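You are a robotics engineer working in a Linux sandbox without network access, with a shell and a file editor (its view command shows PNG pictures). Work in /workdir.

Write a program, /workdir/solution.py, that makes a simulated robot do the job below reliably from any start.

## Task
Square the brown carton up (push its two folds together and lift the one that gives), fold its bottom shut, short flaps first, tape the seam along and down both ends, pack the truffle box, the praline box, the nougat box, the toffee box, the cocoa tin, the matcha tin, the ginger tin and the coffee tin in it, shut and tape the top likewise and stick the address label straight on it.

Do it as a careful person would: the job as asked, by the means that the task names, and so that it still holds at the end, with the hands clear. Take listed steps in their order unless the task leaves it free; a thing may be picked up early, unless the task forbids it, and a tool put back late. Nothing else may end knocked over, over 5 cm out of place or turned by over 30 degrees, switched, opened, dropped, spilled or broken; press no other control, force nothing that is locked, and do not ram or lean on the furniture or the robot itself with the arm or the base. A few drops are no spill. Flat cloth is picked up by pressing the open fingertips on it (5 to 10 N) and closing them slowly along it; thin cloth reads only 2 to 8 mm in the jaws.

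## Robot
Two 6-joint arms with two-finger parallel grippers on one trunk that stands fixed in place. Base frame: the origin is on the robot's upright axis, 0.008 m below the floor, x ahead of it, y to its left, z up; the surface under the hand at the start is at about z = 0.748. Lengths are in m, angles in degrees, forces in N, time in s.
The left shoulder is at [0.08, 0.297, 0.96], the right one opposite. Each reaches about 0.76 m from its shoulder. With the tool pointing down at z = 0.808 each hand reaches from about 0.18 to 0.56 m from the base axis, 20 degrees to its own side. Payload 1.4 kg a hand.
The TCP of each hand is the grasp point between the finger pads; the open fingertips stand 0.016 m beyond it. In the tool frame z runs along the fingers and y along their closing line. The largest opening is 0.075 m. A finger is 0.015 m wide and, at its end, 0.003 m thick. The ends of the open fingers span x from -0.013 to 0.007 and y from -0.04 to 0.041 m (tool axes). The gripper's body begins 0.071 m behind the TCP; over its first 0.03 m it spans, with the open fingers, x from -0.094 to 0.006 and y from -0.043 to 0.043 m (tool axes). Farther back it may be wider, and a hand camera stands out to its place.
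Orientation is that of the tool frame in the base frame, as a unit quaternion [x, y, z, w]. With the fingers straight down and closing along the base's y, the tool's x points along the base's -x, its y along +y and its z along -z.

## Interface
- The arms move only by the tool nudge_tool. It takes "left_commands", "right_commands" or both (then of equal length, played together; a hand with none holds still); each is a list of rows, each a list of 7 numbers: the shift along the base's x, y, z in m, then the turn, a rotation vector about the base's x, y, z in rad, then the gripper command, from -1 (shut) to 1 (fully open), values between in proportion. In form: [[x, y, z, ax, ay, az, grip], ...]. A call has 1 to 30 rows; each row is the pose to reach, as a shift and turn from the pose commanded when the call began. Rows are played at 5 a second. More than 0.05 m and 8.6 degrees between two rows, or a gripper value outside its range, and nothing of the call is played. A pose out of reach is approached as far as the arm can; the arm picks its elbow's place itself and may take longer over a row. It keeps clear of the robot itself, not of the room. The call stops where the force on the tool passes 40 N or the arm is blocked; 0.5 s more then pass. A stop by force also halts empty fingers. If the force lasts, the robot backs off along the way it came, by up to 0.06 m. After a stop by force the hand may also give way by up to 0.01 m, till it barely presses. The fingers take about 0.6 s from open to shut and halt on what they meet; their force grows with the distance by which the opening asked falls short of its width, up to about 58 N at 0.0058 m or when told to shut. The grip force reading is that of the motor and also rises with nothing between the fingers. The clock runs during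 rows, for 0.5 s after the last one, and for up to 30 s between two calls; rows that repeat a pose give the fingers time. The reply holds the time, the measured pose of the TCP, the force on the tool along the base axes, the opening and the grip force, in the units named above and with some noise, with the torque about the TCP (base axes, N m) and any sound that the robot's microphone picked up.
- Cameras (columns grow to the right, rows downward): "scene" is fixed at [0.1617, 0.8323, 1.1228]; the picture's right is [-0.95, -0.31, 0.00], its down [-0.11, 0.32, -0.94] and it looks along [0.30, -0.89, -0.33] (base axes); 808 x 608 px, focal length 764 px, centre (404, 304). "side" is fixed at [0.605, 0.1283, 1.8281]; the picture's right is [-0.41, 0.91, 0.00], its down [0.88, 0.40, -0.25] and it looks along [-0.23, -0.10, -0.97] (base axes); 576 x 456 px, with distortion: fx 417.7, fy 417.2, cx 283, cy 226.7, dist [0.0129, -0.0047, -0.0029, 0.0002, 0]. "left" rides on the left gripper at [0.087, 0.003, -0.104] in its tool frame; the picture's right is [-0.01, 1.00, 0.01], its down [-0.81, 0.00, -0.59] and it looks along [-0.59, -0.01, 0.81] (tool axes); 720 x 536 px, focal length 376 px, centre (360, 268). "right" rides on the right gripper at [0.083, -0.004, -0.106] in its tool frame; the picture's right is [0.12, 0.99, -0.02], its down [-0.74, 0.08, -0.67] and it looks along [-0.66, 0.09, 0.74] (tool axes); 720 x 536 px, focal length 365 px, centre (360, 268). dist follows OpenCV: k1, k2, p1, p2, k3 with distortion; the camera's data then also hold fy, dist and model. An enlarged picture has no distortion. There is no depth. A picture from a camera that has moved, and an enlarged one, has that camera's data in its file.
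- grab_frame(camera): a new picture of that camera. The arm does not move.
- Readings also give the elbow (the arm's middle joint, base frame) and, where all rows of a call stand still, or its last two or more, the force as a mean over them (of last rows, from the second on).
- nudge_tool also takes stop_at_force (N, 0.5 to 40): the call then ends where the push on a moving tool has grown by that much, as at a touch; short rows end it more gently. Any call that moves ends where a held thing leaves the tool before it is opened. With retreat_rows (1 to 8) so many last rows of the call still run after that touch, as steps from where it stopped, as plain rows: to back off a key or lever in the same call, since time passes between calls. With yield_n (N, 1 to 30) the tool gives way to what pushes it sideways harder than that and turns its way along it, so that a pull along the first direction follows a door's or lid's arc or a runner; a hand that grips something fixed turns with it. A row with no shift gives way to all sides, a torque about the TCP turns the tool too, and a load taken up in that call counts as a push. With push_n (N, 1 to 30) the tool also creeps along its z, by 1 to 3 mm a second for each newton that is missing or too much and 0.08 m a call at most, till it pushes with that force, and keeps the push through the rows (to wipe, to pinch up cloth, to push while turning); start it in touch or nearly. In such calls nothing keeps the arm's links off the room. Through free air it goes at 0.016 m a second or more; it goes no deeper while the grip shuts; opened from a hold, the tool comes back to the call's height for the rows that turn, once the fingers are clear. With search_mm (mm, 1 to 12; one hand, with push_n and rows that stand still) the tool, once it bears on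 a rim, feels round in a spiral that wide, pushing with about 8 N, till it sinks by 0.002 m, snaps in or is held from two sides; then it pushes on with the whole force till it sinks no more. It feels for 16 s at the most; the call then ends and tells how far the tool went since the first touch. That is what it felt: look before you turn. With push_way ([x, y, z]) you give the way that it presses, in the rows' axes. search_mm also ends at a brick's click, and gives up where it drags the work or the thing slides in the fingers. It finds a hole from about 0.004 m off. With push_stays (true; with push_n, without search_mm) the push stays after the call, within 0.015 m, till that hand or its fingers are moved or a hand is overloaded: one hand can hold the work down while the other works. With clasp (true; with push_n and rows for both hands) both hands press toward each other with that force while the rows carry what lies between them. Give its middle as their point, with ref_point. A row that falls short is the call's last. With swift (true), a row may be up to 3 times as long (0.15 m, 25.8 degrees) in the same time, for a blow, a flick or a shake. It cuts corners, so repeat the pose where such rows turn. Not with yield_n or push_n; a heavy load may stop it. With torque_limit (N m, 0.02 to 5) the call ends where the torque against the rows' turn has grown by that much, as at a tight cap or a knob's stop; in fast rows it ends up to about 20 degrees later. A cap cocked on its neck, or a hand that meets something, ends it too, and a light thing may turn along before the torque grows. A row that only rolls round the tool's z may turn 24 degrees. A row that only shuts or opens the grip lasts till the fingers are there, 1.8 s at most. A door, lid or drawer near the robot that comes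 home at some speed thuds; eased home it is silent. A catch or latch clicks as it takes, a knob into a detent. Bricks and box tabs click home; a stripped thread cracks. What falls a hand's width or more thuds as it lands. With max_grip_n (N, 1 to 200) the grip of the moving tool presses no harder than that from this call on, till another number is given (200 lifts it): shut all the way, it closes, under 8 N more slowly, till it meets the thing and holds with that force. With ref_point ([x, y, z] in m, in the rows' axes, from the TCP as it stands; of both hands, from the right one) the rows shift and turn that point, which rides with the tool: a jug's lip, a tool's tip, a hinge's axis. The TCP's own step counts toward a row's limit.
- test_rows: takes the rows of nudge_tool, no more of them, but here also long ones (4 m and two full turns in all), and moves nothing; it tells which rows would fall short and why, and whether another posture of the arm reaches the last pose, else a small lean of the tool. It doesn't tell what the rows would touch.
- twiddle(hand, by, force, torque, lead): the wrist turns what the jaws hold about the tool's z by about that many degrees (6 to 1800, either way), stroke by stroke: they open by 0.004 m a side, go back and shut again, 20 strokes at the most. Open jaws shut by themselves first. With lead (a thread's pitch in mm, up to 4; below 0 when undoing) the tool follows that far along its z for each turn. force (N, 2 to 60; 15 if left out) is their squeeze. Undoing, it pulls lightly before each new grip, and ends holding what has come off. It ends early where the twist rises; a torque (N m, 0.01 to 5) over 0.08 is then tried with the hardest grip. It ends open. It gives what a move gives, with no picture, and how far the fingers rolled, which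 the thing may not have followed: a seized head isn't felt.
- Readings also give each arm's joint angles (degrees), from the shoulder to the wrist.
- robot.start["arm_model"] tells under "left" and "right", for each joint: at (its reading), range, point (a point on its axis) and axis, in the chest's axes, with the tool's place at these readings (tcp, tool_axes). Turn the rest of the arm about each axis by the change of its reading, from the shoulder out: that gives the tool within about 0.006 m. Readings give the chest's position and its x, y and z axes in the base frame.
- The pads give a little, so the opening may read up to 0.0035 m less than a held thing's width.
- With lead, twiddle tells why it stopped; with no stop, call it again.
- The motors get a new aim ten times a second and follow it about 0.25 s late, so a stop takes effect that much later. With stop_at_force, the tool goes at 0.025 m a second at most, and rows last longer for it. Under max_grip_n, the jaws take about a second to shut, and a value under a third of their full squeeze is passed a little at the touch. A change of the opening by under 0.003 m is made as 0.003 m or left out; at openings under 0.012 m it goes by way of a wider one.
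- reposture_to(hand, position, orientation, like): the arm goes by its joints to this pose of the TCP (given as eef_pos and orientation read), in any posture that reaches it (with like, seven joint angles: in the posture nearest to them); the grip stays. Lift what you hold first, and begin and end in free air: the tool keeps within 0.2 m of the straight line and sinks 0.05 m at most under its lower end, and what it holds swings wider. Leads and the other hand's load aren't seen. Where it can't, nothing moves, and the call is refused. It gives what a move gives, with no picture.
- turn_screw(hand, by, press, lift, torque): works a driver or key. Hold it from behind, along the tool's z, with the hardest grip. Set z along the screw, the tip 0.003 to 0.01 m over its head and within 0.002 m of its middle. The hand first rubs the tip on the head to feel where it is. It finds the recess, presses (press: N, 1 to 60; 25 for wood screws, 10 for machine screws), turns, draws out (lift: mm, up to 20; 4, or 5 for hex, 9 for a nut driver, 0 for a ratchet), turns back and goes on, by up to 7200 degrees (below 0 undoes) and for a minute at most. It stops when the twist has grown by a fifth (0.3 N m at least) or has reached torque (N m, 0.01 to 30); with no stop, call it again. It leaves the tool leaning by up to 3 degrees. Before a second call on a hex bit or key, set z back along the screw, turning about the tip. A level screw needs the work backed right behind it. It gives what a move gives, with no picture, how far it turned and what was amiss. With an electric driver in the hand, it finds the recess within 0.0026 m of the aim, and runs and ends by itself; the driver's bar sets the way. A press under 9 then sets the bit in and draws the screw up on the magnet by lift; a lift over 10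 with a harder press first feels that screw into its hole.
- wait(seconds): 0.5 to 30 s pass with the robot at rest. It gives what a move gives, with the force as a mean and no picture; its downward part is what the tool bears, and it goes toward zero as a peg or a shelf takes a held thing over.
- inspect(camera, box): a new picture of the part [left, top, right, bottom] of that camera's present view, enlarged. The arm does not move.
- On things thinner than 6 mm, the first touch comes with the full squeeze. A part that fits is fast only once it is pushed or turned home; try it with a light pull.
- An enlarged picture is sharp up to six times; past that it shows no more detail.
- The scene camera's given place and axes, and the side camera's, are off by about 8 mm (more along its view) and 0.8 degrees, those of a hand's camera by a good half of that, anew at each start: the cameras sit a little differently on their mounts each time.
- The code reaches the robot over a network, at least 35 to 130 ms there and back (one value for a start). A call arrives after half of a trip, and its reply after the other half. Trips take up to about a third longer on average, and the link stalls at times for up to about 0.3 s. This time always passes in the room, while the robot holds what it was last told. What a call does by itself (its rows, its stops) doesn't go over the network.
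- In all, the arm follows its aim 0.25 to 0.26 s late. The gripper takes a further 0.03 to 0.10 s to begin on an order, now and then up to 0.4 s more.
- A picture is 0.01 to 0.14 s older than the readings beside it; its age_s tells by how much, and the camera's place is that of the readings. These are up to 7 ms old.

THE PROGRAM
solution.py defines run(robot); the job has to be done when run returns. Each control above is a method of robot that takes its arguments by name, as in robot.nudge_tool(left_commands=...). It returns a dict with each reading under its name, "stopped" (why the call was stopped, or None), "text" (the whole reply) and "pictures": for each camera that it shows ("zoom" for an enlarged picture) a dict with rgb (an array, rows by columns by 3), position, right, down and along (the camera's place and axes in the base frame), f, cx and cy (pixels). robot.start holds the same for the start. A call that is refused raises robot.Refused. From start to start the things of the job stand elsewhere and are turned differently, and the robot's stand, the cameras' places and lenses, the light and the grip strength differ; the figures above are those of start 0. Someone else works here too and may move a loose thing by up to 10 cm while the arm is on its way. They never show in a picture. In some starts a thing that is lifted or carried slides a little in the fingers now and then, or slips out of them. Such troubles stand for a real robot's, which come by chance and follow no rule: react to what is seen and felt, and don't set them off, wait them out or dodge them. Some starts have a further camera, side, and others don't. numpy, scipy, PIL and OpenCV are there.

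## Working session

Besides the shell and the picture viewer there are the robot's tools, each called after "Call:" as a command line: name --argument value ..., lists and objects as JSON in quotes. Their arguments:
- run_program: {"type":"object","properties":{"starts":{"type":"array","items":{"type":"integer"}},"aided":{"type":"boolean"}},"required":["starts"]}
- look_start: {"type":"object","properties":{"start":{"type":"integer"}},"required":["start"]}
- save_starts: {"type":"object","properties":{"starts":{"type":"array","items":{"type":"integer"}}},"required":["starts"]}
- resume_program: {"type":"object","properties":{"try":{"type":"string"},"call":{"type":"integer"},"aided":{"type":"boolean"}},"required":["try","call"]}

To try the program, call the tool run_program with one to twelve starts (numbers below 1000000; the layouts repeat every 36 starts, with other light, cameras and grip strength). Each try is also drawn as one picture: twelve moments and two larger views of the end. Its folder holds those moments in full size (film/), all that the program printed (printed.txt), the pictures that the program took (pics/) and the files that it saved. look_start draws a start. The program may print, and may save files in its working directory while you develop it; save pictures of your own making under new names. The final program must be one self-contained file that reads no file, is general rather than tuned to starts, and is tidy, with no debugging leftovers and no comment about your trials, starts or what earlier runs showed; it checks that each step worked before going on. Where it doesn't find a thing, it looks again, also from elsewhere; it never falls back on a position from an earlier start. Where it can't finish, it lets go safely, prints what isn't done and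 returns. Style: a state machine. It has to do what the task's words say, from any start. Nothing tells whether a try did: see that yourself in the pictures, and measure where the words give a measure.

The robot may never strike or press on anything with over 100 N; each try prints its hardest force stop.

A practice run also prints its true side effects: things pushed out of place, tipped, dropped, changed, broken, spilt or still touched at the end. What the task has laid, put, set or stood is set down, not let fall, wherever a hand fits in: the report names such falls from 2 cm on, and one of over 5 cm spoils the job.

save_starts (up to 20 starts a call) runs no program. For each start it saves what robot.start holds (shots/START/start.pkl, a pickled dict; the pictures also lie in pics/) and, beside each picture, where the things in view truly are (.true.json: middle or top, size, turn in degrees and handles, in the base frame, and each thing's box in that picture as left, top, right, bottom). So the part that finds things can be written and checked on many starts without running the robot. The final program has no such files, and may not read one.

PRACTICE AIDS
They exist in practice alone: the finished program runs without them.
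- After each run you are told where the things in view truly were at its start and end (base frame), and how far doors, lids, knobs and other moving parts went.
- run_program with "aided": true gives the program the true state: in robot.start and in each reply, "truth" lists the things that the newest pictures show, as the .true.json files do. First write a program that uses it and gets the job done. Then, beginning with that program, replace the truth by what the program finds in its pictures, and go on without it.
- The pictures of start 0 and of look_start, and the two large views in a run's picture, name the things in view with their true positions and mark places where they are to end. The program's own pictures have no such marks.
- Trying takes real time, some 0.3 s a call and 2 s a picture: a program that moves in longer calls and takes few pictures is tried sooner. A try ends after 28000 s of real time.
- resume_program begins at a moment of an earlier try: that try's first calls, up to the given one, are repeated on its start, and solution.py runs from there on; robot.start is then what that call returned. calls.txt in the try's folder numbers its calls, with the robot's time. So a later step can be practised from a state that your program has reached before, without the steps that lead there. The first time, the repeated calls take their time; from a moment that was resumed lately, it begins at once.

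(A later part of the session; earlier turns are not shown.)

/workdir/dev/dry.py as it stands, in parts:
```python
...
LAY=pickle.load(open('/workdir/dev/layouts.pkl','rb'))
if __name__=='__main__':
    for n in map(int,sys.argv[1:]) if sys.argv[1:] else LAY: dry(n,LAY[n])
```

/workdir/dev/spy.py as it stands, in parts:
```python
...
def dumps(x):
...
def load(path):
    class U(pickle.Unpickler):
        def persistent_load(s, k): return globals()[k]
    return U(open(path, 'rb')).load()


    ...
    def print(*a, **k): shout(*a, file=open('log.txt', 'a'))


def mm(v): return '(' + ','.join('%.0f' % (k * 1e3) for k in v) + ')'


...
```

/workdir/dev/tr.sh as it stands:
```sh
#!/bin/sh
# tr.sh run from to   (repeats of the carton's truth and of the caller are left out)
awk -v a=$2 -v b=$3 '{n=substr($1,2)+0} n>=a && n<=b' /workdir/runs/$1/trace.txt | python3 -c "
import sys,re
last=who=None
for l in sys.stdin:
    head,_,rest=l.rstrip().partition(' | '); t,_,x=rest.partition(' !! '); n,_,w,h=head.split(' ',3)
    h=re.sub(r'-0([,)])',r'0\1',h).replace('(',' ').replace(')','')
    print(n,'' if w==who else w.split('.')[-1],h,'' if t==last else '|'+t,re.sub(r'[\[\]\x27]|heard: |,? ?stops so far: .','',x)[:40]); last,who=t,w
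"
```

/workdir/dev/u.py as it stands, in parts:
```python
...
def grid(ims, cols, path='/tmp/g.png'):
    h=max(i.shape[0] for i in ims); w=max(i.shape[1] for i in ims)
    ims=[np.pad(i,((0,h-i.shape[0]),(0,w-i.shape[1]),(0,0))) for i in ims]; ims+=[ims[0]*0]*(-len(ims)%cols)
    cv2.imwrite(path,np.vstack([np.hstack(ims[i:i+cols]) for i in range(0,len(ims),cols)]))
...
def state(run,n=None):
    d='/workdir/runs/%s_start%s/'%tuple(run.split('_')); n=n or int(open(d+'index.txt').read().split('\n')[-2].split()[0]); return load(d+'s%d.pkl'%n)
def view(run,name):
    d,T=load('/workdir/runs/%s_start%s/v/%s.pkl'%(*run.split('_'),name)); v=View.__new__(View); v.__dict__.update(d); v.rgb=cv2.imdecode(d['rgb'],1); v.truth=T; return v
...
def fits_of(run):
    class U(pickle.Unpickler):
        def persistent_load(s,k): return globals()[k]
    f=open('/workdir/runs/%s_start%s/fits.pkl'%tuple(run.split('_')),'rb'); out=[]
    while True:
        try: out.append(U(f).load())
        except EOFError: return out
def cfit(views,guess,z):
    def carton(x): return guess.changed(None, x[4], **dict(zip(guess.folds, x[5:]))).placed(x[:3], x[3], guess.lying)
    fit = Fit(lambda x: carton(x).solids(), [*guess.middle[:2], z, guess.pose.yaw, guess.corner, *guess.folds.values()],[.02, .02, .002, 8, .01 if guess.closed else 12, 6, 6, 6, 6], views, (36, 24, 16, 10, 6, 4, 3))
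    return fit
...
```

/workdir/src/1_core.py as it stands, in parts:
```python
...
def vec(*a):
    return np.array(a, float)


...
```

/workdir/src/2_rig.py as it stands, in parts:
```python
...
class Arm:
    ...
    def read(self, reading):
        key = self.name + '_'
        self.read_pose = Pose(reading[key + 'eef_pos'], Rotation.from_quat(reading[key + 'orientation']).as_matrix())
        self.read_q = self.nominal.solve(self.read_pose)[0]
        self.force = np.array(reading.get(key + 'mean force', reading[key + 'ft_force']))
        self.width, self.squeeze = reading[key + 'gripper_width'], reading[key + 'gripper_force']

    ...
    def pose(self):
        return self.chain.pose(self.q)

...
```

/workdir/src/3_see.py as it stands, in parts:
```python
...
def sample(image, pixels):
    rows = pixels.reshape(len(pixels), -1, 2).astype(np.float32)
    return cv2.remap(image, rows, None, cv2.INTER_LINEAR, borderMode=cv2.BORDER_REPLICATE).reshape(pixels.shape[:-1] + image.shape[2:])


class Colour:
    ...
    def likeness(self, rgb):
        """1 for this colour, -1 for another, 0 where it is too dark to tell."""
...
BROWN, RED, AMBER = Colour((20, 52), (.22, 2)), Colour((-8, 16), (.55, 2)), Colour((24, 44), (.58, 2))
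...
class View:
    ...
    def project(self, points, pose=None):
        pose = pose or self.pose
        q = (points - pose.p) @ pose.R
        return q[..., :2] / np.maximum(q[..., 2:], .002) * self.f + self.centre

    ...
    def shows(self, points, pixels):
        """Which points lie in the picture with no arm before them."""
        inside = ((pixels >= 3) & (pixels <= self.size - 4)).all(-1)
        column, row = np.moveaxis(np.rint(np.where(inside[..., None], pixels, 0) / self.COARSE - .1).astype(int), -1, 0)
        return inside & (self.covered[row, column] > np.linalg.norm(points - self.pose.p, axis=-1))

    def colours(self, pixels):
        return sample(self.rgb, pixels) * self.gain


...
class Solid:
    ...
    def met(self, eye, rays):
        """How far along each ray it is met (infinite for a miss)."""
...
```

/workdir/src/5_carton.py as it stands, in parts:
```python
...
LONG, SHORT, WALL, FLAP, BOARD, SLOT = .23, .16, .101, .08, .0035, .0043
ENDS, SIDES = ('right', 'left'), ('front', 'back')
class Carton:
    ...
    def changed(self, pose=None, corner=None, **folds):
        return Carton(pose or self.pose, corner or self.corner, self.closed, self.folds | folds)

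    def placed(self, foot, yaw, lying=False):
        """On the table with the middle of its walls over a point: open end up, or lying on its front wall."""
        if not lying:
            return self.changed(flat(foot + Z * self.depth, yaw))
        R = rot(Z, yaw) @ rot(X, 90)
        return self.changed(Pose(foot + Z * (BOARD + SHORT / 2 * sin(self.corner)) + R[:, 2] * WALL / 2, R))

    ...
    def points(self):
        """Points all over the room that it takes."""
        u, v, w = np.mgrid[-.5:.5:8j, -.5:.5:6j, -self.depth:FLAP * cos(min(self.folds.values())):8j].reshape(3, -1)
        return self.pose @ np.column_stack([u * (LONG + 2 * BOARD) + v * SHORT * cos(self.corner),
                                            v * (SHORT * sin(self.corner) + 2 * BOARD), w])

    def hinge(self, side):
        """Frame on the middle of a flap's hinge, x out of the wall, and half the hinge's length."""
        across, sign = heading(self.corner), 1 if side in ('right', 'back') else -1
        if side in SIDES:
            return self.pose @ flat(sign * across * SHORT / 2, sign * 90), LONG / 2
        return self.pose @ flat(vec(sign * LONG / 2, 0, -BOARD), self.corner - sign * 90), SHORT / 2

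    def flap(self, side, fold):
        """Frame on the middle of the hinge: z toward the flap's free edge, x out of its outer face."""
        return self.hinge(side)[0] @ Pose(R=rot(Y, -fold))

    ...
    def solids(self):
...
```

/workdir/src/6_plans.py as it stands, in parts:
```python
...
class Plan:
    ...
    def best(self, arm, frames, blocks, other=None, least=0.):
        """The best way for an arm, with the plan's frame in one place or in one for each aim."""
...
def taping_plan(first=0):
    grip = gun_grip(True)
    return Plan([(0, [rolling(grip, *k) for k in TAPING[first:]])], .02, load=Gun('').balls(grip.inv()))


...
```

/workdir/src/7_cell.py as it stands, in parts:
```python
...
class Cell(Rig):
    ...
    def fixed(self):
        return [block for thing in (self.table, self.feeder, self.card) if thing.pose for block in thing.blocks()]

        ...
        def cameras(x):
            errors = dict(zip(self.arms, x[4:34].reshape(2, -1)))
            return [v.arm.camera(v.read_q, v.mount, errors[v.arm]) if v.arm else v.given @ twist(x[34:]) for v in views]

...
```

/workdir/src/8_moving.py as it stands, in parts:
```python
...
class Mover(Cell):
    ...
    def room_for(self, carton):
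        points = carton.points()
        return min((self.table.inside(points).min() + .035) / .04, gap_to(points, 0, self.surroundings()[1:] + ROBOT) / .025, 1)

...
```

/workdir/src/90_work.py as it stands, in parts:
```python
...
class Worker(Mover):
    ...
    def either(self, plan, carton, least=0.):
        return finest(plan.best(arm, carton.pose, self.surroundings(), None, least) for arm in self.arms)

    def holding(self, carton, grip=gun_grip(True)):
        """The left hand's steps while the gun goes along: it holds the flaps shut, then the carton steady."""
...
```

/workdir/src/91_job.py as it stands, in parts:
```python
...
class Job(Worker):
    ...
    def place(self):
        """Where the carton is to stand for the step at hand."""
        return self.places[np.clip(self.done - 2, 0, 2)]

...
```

```bash
cd /workdir; for s in 36 41; do grep -E "see|= fold" runs/093_start$s/log.txt | grep see | tail -34 | head -10 | cut -c1-110; echo; done; dev/tr.sh 093_start50 843 862 | cut -c1-130
```

```text
  #735 see 1.12 (447,-152,54) y-52 UP c90 f68/-1/-1/-3 | T(445,-148,52) y-52 t90 c88 f66/-0/-1/-2?
  #749 see 1.11 (432,-146,54) y-52 UP c90 f70/-1/-1/-1 | T(430,-144,52) y-54 t90 c88 f66/-0/-1/-2?
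  #771 see 1.13 (432,-139,54) y-55 UP c90 f70/65/-1/-1 | T(430,-135,52) y-55 t90 c88 f66/66/-1/-2?
  #785 see 1.13 (432,-141,54) y-55 UP c90 f70/65/-1/-1 | T(430,-140,52) y-55 t90 c88 f66/66/-1/-2?
  #799 see 1.13 (431,-143,54) y-55 UP c90 f70/66/-1/-1 | T(430,-141,52) y-54 t90 c88 f66/66/-1/-2?
  #813 see 1.12 (431,-144,54) y-55 UP c90 f70/66/-1/-1 | T(430,-143,52) y-54 t90 c88 f66/66/-1/-2?
  #830 see 1.15 (432,-145,53) y-55 UP c90 f93/66/-1/-2 | T(430,-142,52) y-54 t90 c88 f90/65/-1/-2?
  #847 see 1.12 (434,-151,54) y-56 UP c90 f93/93/-1/-1 | T(433,-148,52) y-55 t90 c88 f90/94/-1/-2?
  #859 see 1.13 (431,-147,54) y-56 UP c90 f93/93/-1/-1 | T(430,-145,52) y-56 t90 c88 f90/94/-1/-2?
  #873 see 1.15 (432,-146,54) y-56 UP c90 f93/93/-2/-2 | T(429,-145,52) y-56 t90 c88 f90/94/-1/-2?

  #747 see 1.18 (485,-106,53) y-45 UP c90 f93/65/-0/-4 | T(484,-108,52) y-45 t90 c88 f93/69/0/-3?
  #764 see 1.14 (487,-110,54) y-47 UP c90 f93/93/-0/-3 | T(484,-107,52) y-47 t90 c88 f93/95/0/-3?
  #784 see 1.17 (485,-109,53) y-47 UP c90 f93/93/45/-3 | T(483,-108,52) y-47 t90 c88 f93/95/44/-3?
  #805 see 1.21 (502,-107,53) y-50 UP c90 f93/93/45/47 | T(498,-105,52) y-49 t90 c88 f93/95/44/46?
  #819 see 1.19 (490,-111,52) y-56 UP c90 f93/93/45/47 | T(490,-105,52) y-56 t90 c88 f92/95/44/46?
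  #834 see 1.21 (488,-117,53) y-53 UP c90 f93/93/45/47 | T(489,-108,52) y-53 t90 c88 f92/95/44/45?
  #848 see 1.22 (489,-119,53) y-53 UP c90 f93/93/45/47 | T(490,-109,52) y-53 t90 c88 f92/95/44/45?
  #861 see 1.20 (489,-119,53) y-53 UP c90 f93/93/45/47 | T(490,-109,52) y-53 t90 c88 f92/95/44/45?
  #874 see 1.21 (489,-119,53) y-53 UP c90 f93/93/45/47 | T(490,-109,52) y-53 t90 c88 f92/95/44/45?
  #887 see 1.21 (490,-120,53) y-54 UP c90 f94/93/45/47 | T(490,-109,52) y-53 t90 c88 f92/95/44/45?

#843 bend l 535,-63,79 e -8,11,-103 F 3,0,0 w0 |T(488,-119,53) y-45 t90 c88 f92/92/43/-2 
#844  l 525,-70,72 e -10,11,-107 F 4,-2,0 w0 |T(481,-121,53) y-39 t90 c88 f92/92/43/-2? 
#845  l 511,-67,112 e -16,21,-61 F 3,1,0 w0 |T(474,-122,53) y-35 t90 c88 f92/92/43/-2? 
#846  l 513,-82,130 e -8,13,-36 F 4,-1,-2 w0 |T(471,-128,53) y-35 t90 c88 f92/92/43/-2? 
#847  l 517,-91,141 e 1,9,-15 F 2,1,-2 w0 |T(471,-131,53) y-37 t90 c88 f92/92/43/-1? 
#848  l 517,-100,136 e 4,2,2 F 4,-2,1 w0 |T(470,-135,53) y-38 t90 c88 f92/92/43/-1? 
#849  l 516,-100,124 e 3,3,4 F 3,0,1 w0 |T(470,-135,53) y-38 t90 c88 f92/92/43/-0? 
#850  l 517,-102,117 e 4,0,10 F 2,2,1 w0 |T(469,-136,53) y-39 t90 c88 f92/92/43/0? 
#851  l 515,-97,191 e 2,6,-7 F 5,-3,0 w0 |T(469,-136,53) y-38 t90 c88 f92/92/43/-3? 
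#852 travel l 394,71,252 e 3,0,-2 F 2,0,0 w75 r 416,-246,245 e 1,1,-1 F 2,0,0 w75 |T(456,-161,53) y-38 t90 c88 f92/92/43/-3 
#856  l 432,61,242 e 0,2,0 F -8,-2,-2 w75 r 375,-281,246 e 2,-1,-1 F 2,0,1 w75  
#860  l 428,61,240 e 1,3,-4 F 2,1,1 w75 r 381,-228,279 e 0,-1,-1 F -3,0,-2 w75  
```

```bash
cd /workdir; grep places runs/093_start{36,41,47,50}/log.txt; for s in 36 41 47; do awk '{print $3}' runs/093_start$s/trace.txt | tail -330 | sed 's/.*\.\(bend\|slide\|crease\)$/\1/' | grep -E '^(bend|slide|crease)$' | uniq -c | tr '\n' ' '; echo; done;  dev/tr.sh 093_start50 836 843 | cut -c1-130; dev/q <<'E'
from u import *
for r,n in (('093_36',873),('093_41',874),('093_47',871)):
    j=state(r,n); c=j.carton
    def parts(c): return 'room%.2f tape%.2f hold%s '%(j.room_for(c),taping_plan().best(j.right,c.pose,j.fixed()).merit,np.round([s.merit for s in j.holding(c)],2))+str(np.round([j.either(p,c).merit for p in [*map(edge_plan, ENDS + SIDES), *map(squeeze_plan, ENDS)]],2))
    print(r,mm(c.foot),'%.0f'%c.pose.yaw,parts(c)); print('   place',mm(j.place.foot),'%.0f'%j.place.pose.yaw,parts(j.place), 'gun',mm(j.gun.pose.p),j.gun.pose.yaw, 'card',mm(j.card.pose.p))
E
```

```text
runs/093_start36/log.txt:  places ['(430,-130)-46', '(415,50)-120', '(430,-145)-53']
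runs/093_start36/log.txt:  places ['(430,-130)-46', '(415,50)-120', '(430,-145)-53']
runs/093_start41/log.txt:  places ['(430,-130)-46', '(415,50)-120', '(460,-100)-44']
runs/093_start41/log.txt:  places ['(430,-130)-46', '(415,50)-120', '(475,-130)-44']
runs/093_start47/log.txt:  places ['(445,-130)-46', '(430,50)-120', '(475,-130)-44']
runs/093_start50/log.txt:  places ['(430,-130)-46', '(385,-25)-120', '(475,-130)-44']
runs/093_start50/log.txt:  places ['(430,-130)-46', '(415,35)-120', '(475,-130)-44']
runs/093_start50/log.txt:  places ['(430,-130)-46', '(415,50)-120', '(475,-130)-44']
     12 bend       2 slide      13 bend       6 slide      12 crease      42 slide 
     24 bend      12 crease      22 bend      48 slide 
     25 bend      12 crease      11 bend      46 slide 
#836 travel l 557,-56,200 e 0,3,2 F 3,0,0 w26 |T(490,-118,53) y-46 t90 c88 f92/92/43/-4 
#837 settle l 559,-60,197 e 1,0,-1 F 4,-2,0 w0  
#841 bend l 552,-54,165 e -6,6,-19 F 3,-2,0 w0  
#842  l 515,-29,87 e -35,39,-97 F 1,1,1 w0 |T(488,-118,53) y-45 t90 c88 f92/92/43/-2 
#843  l 535,-63,79 e -8,11,-103 F 3,0,0 w0 |T(488,-119,53) y-45 t90 c88 f92/92/43/-2 
093_36 (432,-146,749) -56 room0.86 tape1.00 hold[ 0.9 -1. ] [0.85 0.97 0.94 0.88 0.91 0.92]
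   place (430,-145,750) -53 room0.85 tape0.52 hold[0.9 0.5] [0.85 0.97 0.95 0.88 0.91 0.92] gun (546,-562,750) -92.10828523319135 card (594,-185,751)
093_41 (489,-119,739) -53 room1.00 tape1.00 hold[ 0.9 -1. ] [0.79 0.97 0.9  0.88 0.84 0.91]
   place (475,-130,740) -44 room1.00 tape1.00 hold[0.9  0.69] [0.61 0.97 0.97 0.88 0.8  0.92] gun (509,-589,740) 27.565810752554444 card (760,13,740)
093_47 (492,-117,740) -55 room1.00 tape1.00 hold[ 0.9 -1. ] [0.79 0.97 0.9  0.87 0.88 0.91]
   place (475,-130,741) -44 room1.00 tape1.00 hold[0.9  0.67] [0.61 0.97 0.97 0.88 0.8  0.92] gun (493,-446,741) 43.25406828310745 card (778,2,742)
```

```bash
cd /workdir; dev/tr.sh 093_start40 236 300 | cut -c1-125 | grep -v "settle\|travel" | head -42; grep see runs/093_start40/log.txt | sed -n '4,11p' | cut -c1-110
```

```text
#239 bend r 369,-54,256 e 0,-1,-2 F -2,-1,1 w0 |T(440,-144,132) y-42 t90 c88 f37/-0/-5/1? 
#240  r 372,-58,255 e -2,-1,-3 F 1,2,8 w0 |T(440,-144,132) y-42 t90 c88 f37/1/-5/1? 
#241  r 377,-61,254 e -3,2,-2 F -3,-1,8 w0 |T(440,-143,132) y-42 t90 c88 f37/6/-5/1? 
#242  r 385,-69,253 e -3,1,-1 F -2,0,9 w0 |T(441,-143,132) y-42 t90 c88 f37/14/-5/1? 
#243  r 395,-77,249 e -1,0,1 F -1,0,8 w0 |T(441,-143,132) y-42 t90 c88 f37/23/-5/1? 
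#244  r 407,-88,239 e 4,-4,-1 F -4,-1,4 w0 |T(441,-142,132) y-42 t90 c88 f37/38/-5/1? 
#245  r 413,-88,234 e 5,0,4 F -1,-1,6 w0 |T(442,-141,132) y-42 t90 c88 f37/43/-5/1? 
#246  r 417,-93,205 e 7,-3,-3 F 0,0,4 w0 |T(438,-136,132) y-42 t90 c88 f37/69/-5/1? 
#247  r 413,-91,185 e 3,-1,-5 F 3,-1,3 w0 |T(431,-128,132) y-42 t90 c88 f37/84/-5/1? 
#248  r 411,-91,171 e 1,0,1 F 2,0,4 w0 |T(430,-128,132) y-42 t90 c88 f37/95/-5/1? 
#249  r 409,-89,153 e -2,2,2 F 1,1,5 w0 |T(430,-128,132) y-42 t90 c88 f37/110/-5/1? 
#250  r 406,-89,132 e -4,2,-1 F 1,0,3 w0 |T(430,-128,132) y-42 t90 c88 f37/126/-5/1? 
#251  r 410,-92,272 e 0,-1,0 F 0,0,-1 w0 |T(428,-124,132) y-42 t90 c88 f37/66/-5/1? 
#261 crease r 468,-220,146 e -6,0,-2 F 0,0,4 w75 |T(432,-126,139) y-42 t90 c88 f53/66/-5/1 
#262  r 477,-224,151 e -4,3,3 F -4,0,1 w50 |T(432,-124,132) y-42 t90 c87 f48/66/-5/1 
#263  r 483,-235,162 e 3,-8,14 F -3,-1,4 w35 |T(438,-131,137) y-41 t94 c85 f40/66/-6/1 
#264  r 488,-237,165 e 7,-10,17 F -1,-1,7 w34 |T(444,-135,138) y-41 t94 c85 f41/66/-6/1 
#265  r 488,-237,165 e 7,-10,17 F 0,0,7 w34  
#266  r 475,-222,227 e 1,-1,-1 F -5,-1,-3 w75 |T(453,-125,132) y-41 t90 c85 f37/66/-6/-2 
#275 crease r 352,-87,149 e 2,-1,2 F 0,0,3 w75 |T(450,-124,132) y-42 t90 c85 f37/117/-6/-2? 
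#276  r 349,-84,149 e 5,-4,2 F 1,-1,0 w50 |T(446,-120,132) y-43 t90 c85 f37/121/-6/-2? 
#277  r 348,-82,149 e 4,-3,1 F 1,0,1 w31 |T(452,-124,132) y-42 t90 c85 f37/136/-6/-2? 
#280  r 346,-81,149 e 3,-1,1 F 1,0,1 w15 |T(457,-126,132) y-42 t90 c85 f37/156/-6/-2?  stopped in row 2 (right hand): the hel
#281  r 346,-81,149 e 3,-1,1 F 1,0,1 w15  
#282  r 351,-87,226 e 0,-1,-2 F -1,0,-1 w75 |T(455,-124,132) y-42 t90 c85 f37/99/-6/-1? 
#289 keep_down r 533,-160,181 e 2,2,4 F 1,0,4 w0 |T(469,-135,136) y-41 t90 c88 f53/99/-6/-1 
#291  r 530,-162,172 e -1,1,-6 F 2,1,1 w0 |T(471,-137,132) y-41 t90 c88 f37/98/-5/-1? 
#296 draw_back l 354,-151,275 e 1,0,-1 F -2,4,-2 w20 r 532,-154,176 e -1,0,-1 F -4,-1,-1 w20  
#297  l 347,-146,295 e 1,-1,-4 F -2,2,-2 w20  
#298  r 527,-160,245 e 1,0,1 F -3,0,-2 w20  
  #163 see 1.27 (414,74,79) y-76 LY c72 f1/-0/-1/-2 | T(414,76,80) y-76 t0 c72 f0/0/0/-0
  #176 see 1.26 (438,78,79) y-79 LY c72 f0/0/-0/-2 | T(437,80,80) y-79 t0 c72 f0/0/0/-0
  #195 see 1.27 (421,-111,131) y-45 UP c78 f2/2/-4/-1 | T(421,-108,132) y-44 t90 c72 f0/-0/-5/1?
  #213 see 1.25 (432,-128,131) y-47 UP c94 f4/1/-5/0 | T(432,-127,132) y-46 t90 c94 f0/-0/-5/1?
  #233 see 1.19 (440,-146,131) y-43 UP c88 f66/1/-5/0 | T(440,-144,132) y-42 t90 c88 f37/-0/-5/1?
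  #255 see 1.19 (425,-121,131) y-43 UP c87 f66/65/-4/0 | T(426,-120,132) y-42 t90 c88 f37/66/-5/1?
  #270 see 1.23 (453,-126,131) y-42 UP c86 f78/65/-5/-2 | T(453,-125,132) y-41 t90 c85 f37/66/-6/-2?
  #286 see 1.23 (455,-127,131) y-43 UP c88 f78/93/-5/-2 | T(455,-124,132) y-42 t90 c85 f37/99/-6/-1?
```

```bash
cd /workdir; cat >> dev/u.py <<'E'
def sightings(pat):
    """(run, n, views with fitted cameras, fitted carton, true folds) of each see"""
    import re
    for f in sorted(glob.glob('/workdir/runs/%s/log.txt'%pat)):
        run=f.split('/')[-2].replace('_start','_')
        for m in re.finditer(r'#(\d+) see (\S+) \((\S+),(\S+),\S+\) y(\S+) UP c(\d+) f(\S+) \| T.* t(\d+) c\d+ f([-\d/]+)',open(f).read()):
            yield run,int(m[1]),float(m[2]),[float(k) for k in m.groups()[2:6]],[float(k) for k in m[7].split('/')],[float(k) for k in m[9].split('/')]
def refit(run,n,pose,folds,F={}):
    if run not in F: F.clear(); F[run]=fits_of(run)
    names,guess,z,*_=[k for k in F[run] if k[0][-1]=='%ds'%n][0]
    V=[view(run,k) for k in names]; V[-1].doubt=V[-1].doubt*len(V)
    g=guess.changed(None,pose[3],**dict(zip(guess.folds,folds))).placed(vec(pose[0]/1e3,pose[1]/1e3,z),pose[2])
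    fit=cfit(V,g,z); x=fit.x
    for v in V: v.pose=fit.cameras[v]
    return V,g.changed(None,x[4],**dict(zip(g.folds,x[5:]))).placed(x[:3],x[3]),fit
def cropped(v,c,w=400):
    p=v.project(c.changed(right=0).points()); m=(p.max(0)+p.min(0))/2; r=max(p.max(0)-p.min(0))*.52
    return cv2.resize(cv2.getRectSubPix(np.ascontiguousarray(v.rgb[:,:,::-1]),(int(2*r),int(2*r)),tuple(map(float,m))),(w,w),interpolation=cv2.INTER_CUBIC)
E
dev/q <<'E'
from u import *
S={(k[0],k[1]):k for k in sightings('093*')}; print(len(S))
ims=[]
for key in (('093_40',233),('093_47',820),('093_50',880)):
    V,c,fit=refit(*key,*S[key][3:5]); ims+=[cropped(v,c,400) for v in V]
grid(ims,3)
E
```

```text
342
```

View /tmp/g.png

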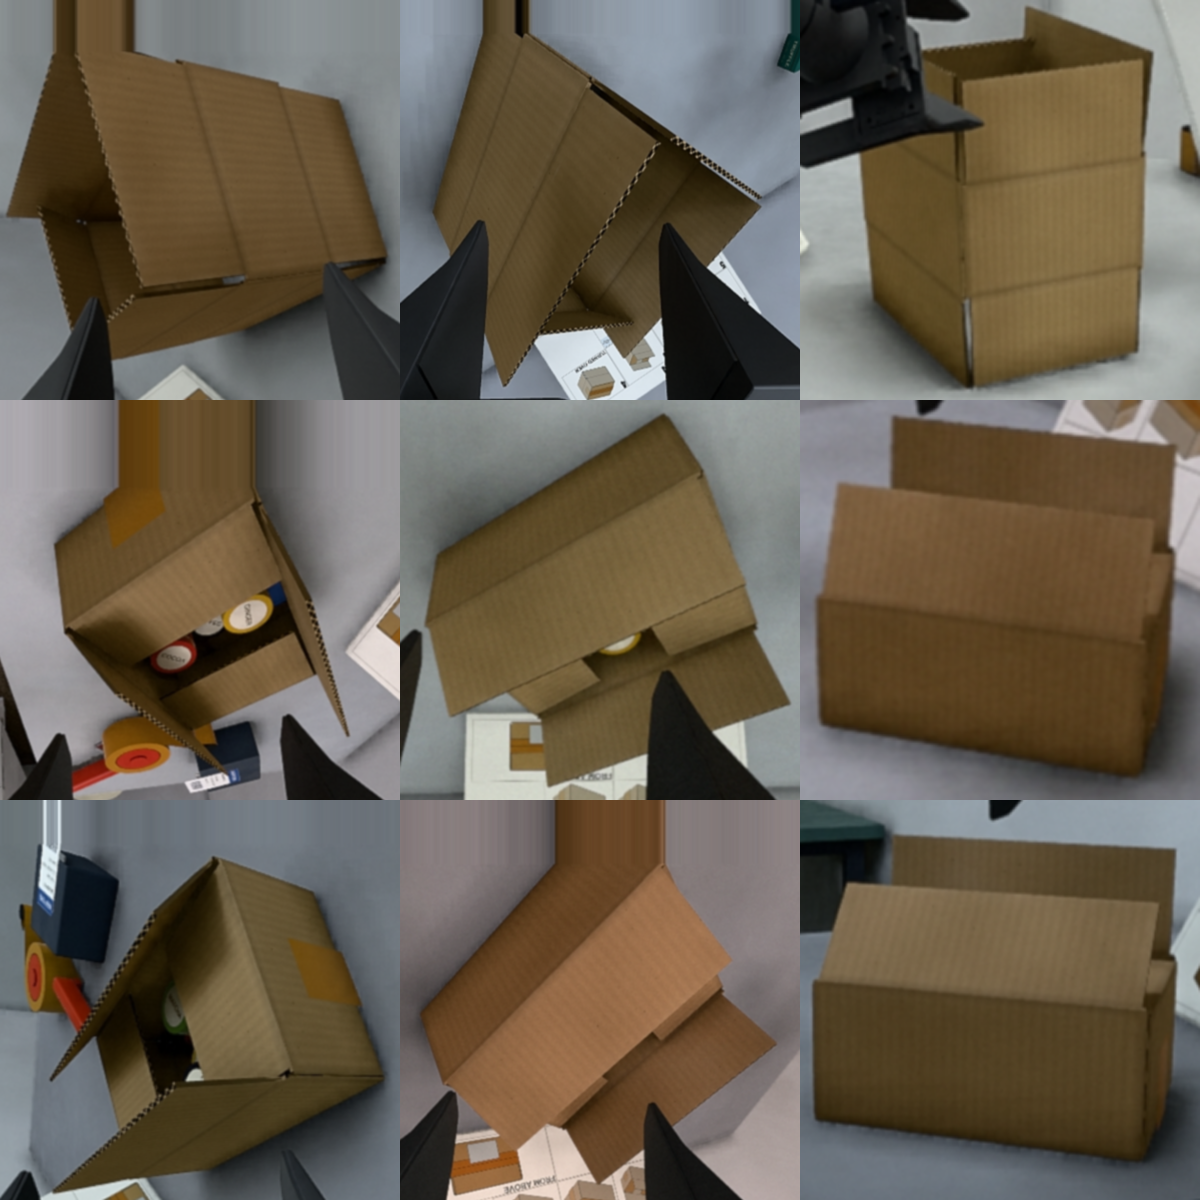

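```bash
cd /workdir; cat > dev/mkset.py <<'E'
from u import *
import random
S=[k for p in ('093*','090*','083*') for k in sightings(p)]
seen={}; pick=[]
for k in S:
    key=(k[0],tuple(int(f/12) for f in k[5]),k[1]>600)
    if key not in seen: seen[key]=1; pick.append(k)
print(len(S),len(pick))
out=[]
for k in pick[int(sys.argv[1])::2]:
    try: V,c,fit=refit(k[0],k[1],k[3],k[4])
    except Exception as e: continue
    out.append((k,[(v.name,v.pose) for v in V],c))
open('/workdir/dev/set%s.pkl'%sys.argv[1],'wb').write(dumps(out))
E
cd dev; time (python3 mkset.py 0 & python3 mkset.py 1; wait)
cat > scan.py <<'E'
from u import *
import u
def edges(self):
    logs = np.log(self.rgb * self.gain + np.float32(.08))
    slope = np.hypot(*(cv2.Sobel(logs, -1, *k, scale=1 / 8) for k in ((1, 0), (0, 1)))).mean(2)
    return cv2.GaussianBlur(cv2.dilate(np.clip(slope / P[0] - P[1], -1, 1), np.ones((3, 3))), (0, 0), 1)
def fold_seen(carton, views, side):
    folds, half = np.arange(-60, 130, 1.), carton.hinge(side)[1] - SLOT
    rim = np.array([(0, y * half, FLAP) for y in np.linspace(-1, 1, 15)] + [(0, y, z) for y in (-half, half) for z in np.linspace(.035, .075, 5)])
    local = np.array([rim, rim * (0, 1 - .007 / half, .9)]) + X * BOARD / 2
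    points = np.array([carton.flap(side, fold) @ local for fold in folds]).swapaxes(0, 1)
    others = carton.changed(**{side: 179}).solids()
    score = np.zeros(len(folds))
    for view in views:
        pixels = view.project(points)
        far = np.min([solid.met(view.pose.p, points - view.pose.p) for solid in others], 0)
        seen = view.shows(points, pixels) & (far > .995)
        edge, brown = sample(view.edges, pixels[0]), BROWN.likeness(view.colours(pixels[1]))
        score += (np.minimum(edge, brown * P[3] + 1) * seen.all(0)).sum(1)
    score += P[2] * np.exp(-((folds - carton.folds[side]) / 6) ** 2)
    return folds, score
P=[float(k) for k in sys.argv[2:]] or (.012,1.5,3,2)
if __name__=='__main__':
  E=[];t=0
  for k,names,c in load('/workdir/dev/set%s.pkl'%sys.argv[1]):
    V=[]
    for name,pose in names: v=view(k[0],name); v.pose=pose; v.edges=edges(v); V.append(v)
    t0=time.time()
    for i,side in list(enumerate(c.folds))[::-1]:
        was=c.folds[side]; f,s=fold_seen(c,V,side); a=f[s.argmax()]; c=c.changed(**{side:a})
        E.append((k[0],k[1],side,was,k[5][i],a,s.max(),s[np.abs(f-k[5][i])<5].max() if k[5][i]<125 else 0,s[np.abs(f-k[5][i])>9].max()))
    t+=time.time()-t0
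  pickle.dump(E,open('/tmp/scan%s.pkl'%sys.argv[1],'wb'))
E
cat > scanr.sh <<'E'
cd /workdir/dev; python3 scan.py 0 $@ & python3 scan.py 1 $@; wait; python3 - <<'P'
import pickle,numpy as np
E=sum((pickle.load(open('/tmp/scan%d.pkl'%i,'rb')) for i in (0,1)),[])
print(len(E),'bad before',sum(abs(e[3]-e[4])>9 for e in E),'after',sum(abs(e[5]-e[4])>9 for e in E),'margin<3',sum(e[7]-e[8]<3 for e in E))
for e in sorted(E):
    if abs(e[5]-e[4])>9: print('%s %d %s was%.0f T%.0f ->%.0f s%.0f/%.0f'%e[:8],end=' ; ')
P
E
time sh scanr.sh | cut -c1-2500
```

```text
841 329
841 329
1316 bad before 63 after 178 margin<3 332
083_0 213 right was93 T103 ->72 s27/8 ; 083_0 326 right was90 T94 ->82 s18/3 ; 083_0 770 back was-3 T90 ->-3 s63/30 ; 083_0 770 left was0 T90 ->0 s62/32 ; 083_12 204 right was93 T103 ->86 s28/22 ; 083_12 220 left was93 T95 ->75 s34/31 ; 083_12 259 right was93 T94 ->129 s10/7 ; 083_12 1019 front was90 T90 ->76 s30/27 ; 083_12 1019 left was90 T99 ->84 s19/4 ; 083_13 191 right was93 T106 ->67 s30/13 ; 083_13 206 left was93 T94 ->59 s32/29 ; 083_13 263 right was94 T96 ->125 s18/17 ; 083_13 334 right was90 T96 ->74 s19/3 ; 083_13 441 back was1 T90 ->1 s70/24 ; 083_13 441 left was-2 T1 ->76 s48/39 ; 083_13 682 left was0 T-1 ->74 s49/33 ; 083_13 718 left was2 T-1 ->33 s43/40 ; 083_13 775 left was93 T96 ->65 s39/33 ; 083_13 865 front was90 T90 ->78 s23/21 ; 083_13 865 left was90 T96 ->84 s9/2 ; 083_13 865 right was90 T96 ->129 s8/2 ; 083_5 189 right was93 T129 ->92 s33/0 ; 083_5 207 left was65 T96 ->85 s32/31 ; 083_5 248 left was67 T91 ->121 s20/15 ; 083_5 304 left was90 T91 ->119 s22/3 ; 083_5 304 right was90 T95 ->85 s11/3 ; 083_5 639 right was70 T65 ->75 s41/34 ; 083_5 786 left was90 T97 ->83 s6/2 ; 083_5 786 right was90 T94 ->83 s6/3 ; 083_6 203 right was93 T101 ->72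 s26/10 ; 083_6 261 left was93 T90 ->114 s21/19 ; 083_6 320 left was90 T90 ->118 s25/4 ; 083_6 320 right was90 T93 ->75 s10/3 ; 083_6 710 right was93 T77 ->88 s41/41 ; 083_6 725 left was65 T90 ->71 s39/38 ; 083_6 773 right was93 T80 ->91 s38/38 ; 083_8 225 right was93 T101 ->72 s40/18 ; 083_8 290 left was93 T0 ->109 s34/10 ; 083_8 290 right was93 T92 ->129 s30/18 ; 083_8 364 right was90 T92 ->76 s32/3 ; 083_8 398 front was3 T90 ->1 s63/28 ; 083_8 398 right was1 T92 ->4 s39/13 ; 083_8 723 left was65 T69 ->5 s60/58 ; 083_8 740 right was93 T97 ->73 s42/33 ; 083_8 755 left was65 T78 ->5 s58/57 ; 083_8 755 right was93 T97 ->65 s40/31 ; 090_38 189 right was93 T101 ->67 s27/19 ; 090_39 254 right was93 T100 ->71 s27/12 ; 090_39 326 right was94 T92 ->125 s19/14 ; 090_39 389 left was90 T91 ->129 s14/7 ; 090_39 389 right was90 T92 ->68 s7/4 ; 090_39 670 left was1 T0 ->83 s51/43 ; 090_43 219 right was93 T103 ->70 s33/18 ; 090_43 236 left was93 T94 ->66 s39/39 ; 090_43 258 left was93 T90 ->59 s35/30 ; 090_43 258 right was93 T93 ->69 s25/16 ; 090_43 282 back was48 T93 ->50 s27/22 ; 090_43 282 front was52 T0 ->25 s35/13 ; 090_43 282 left was93 T46 ->-42 s16/-7 ; 090_43 282 right was93 T-1 ->38 s32/5 ; 090_43 293 left was93 T90 ->128 s15/8 ; 090_43 293 right was94 T93 ->118 s28/22 ; 090_43 305 left was93 T90 ->-34
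real	0m29.743s
user	0m55.946s
sys	0m0.442s

real	0m47.346s
user	1m29.586s
sys	0m3.313s
```

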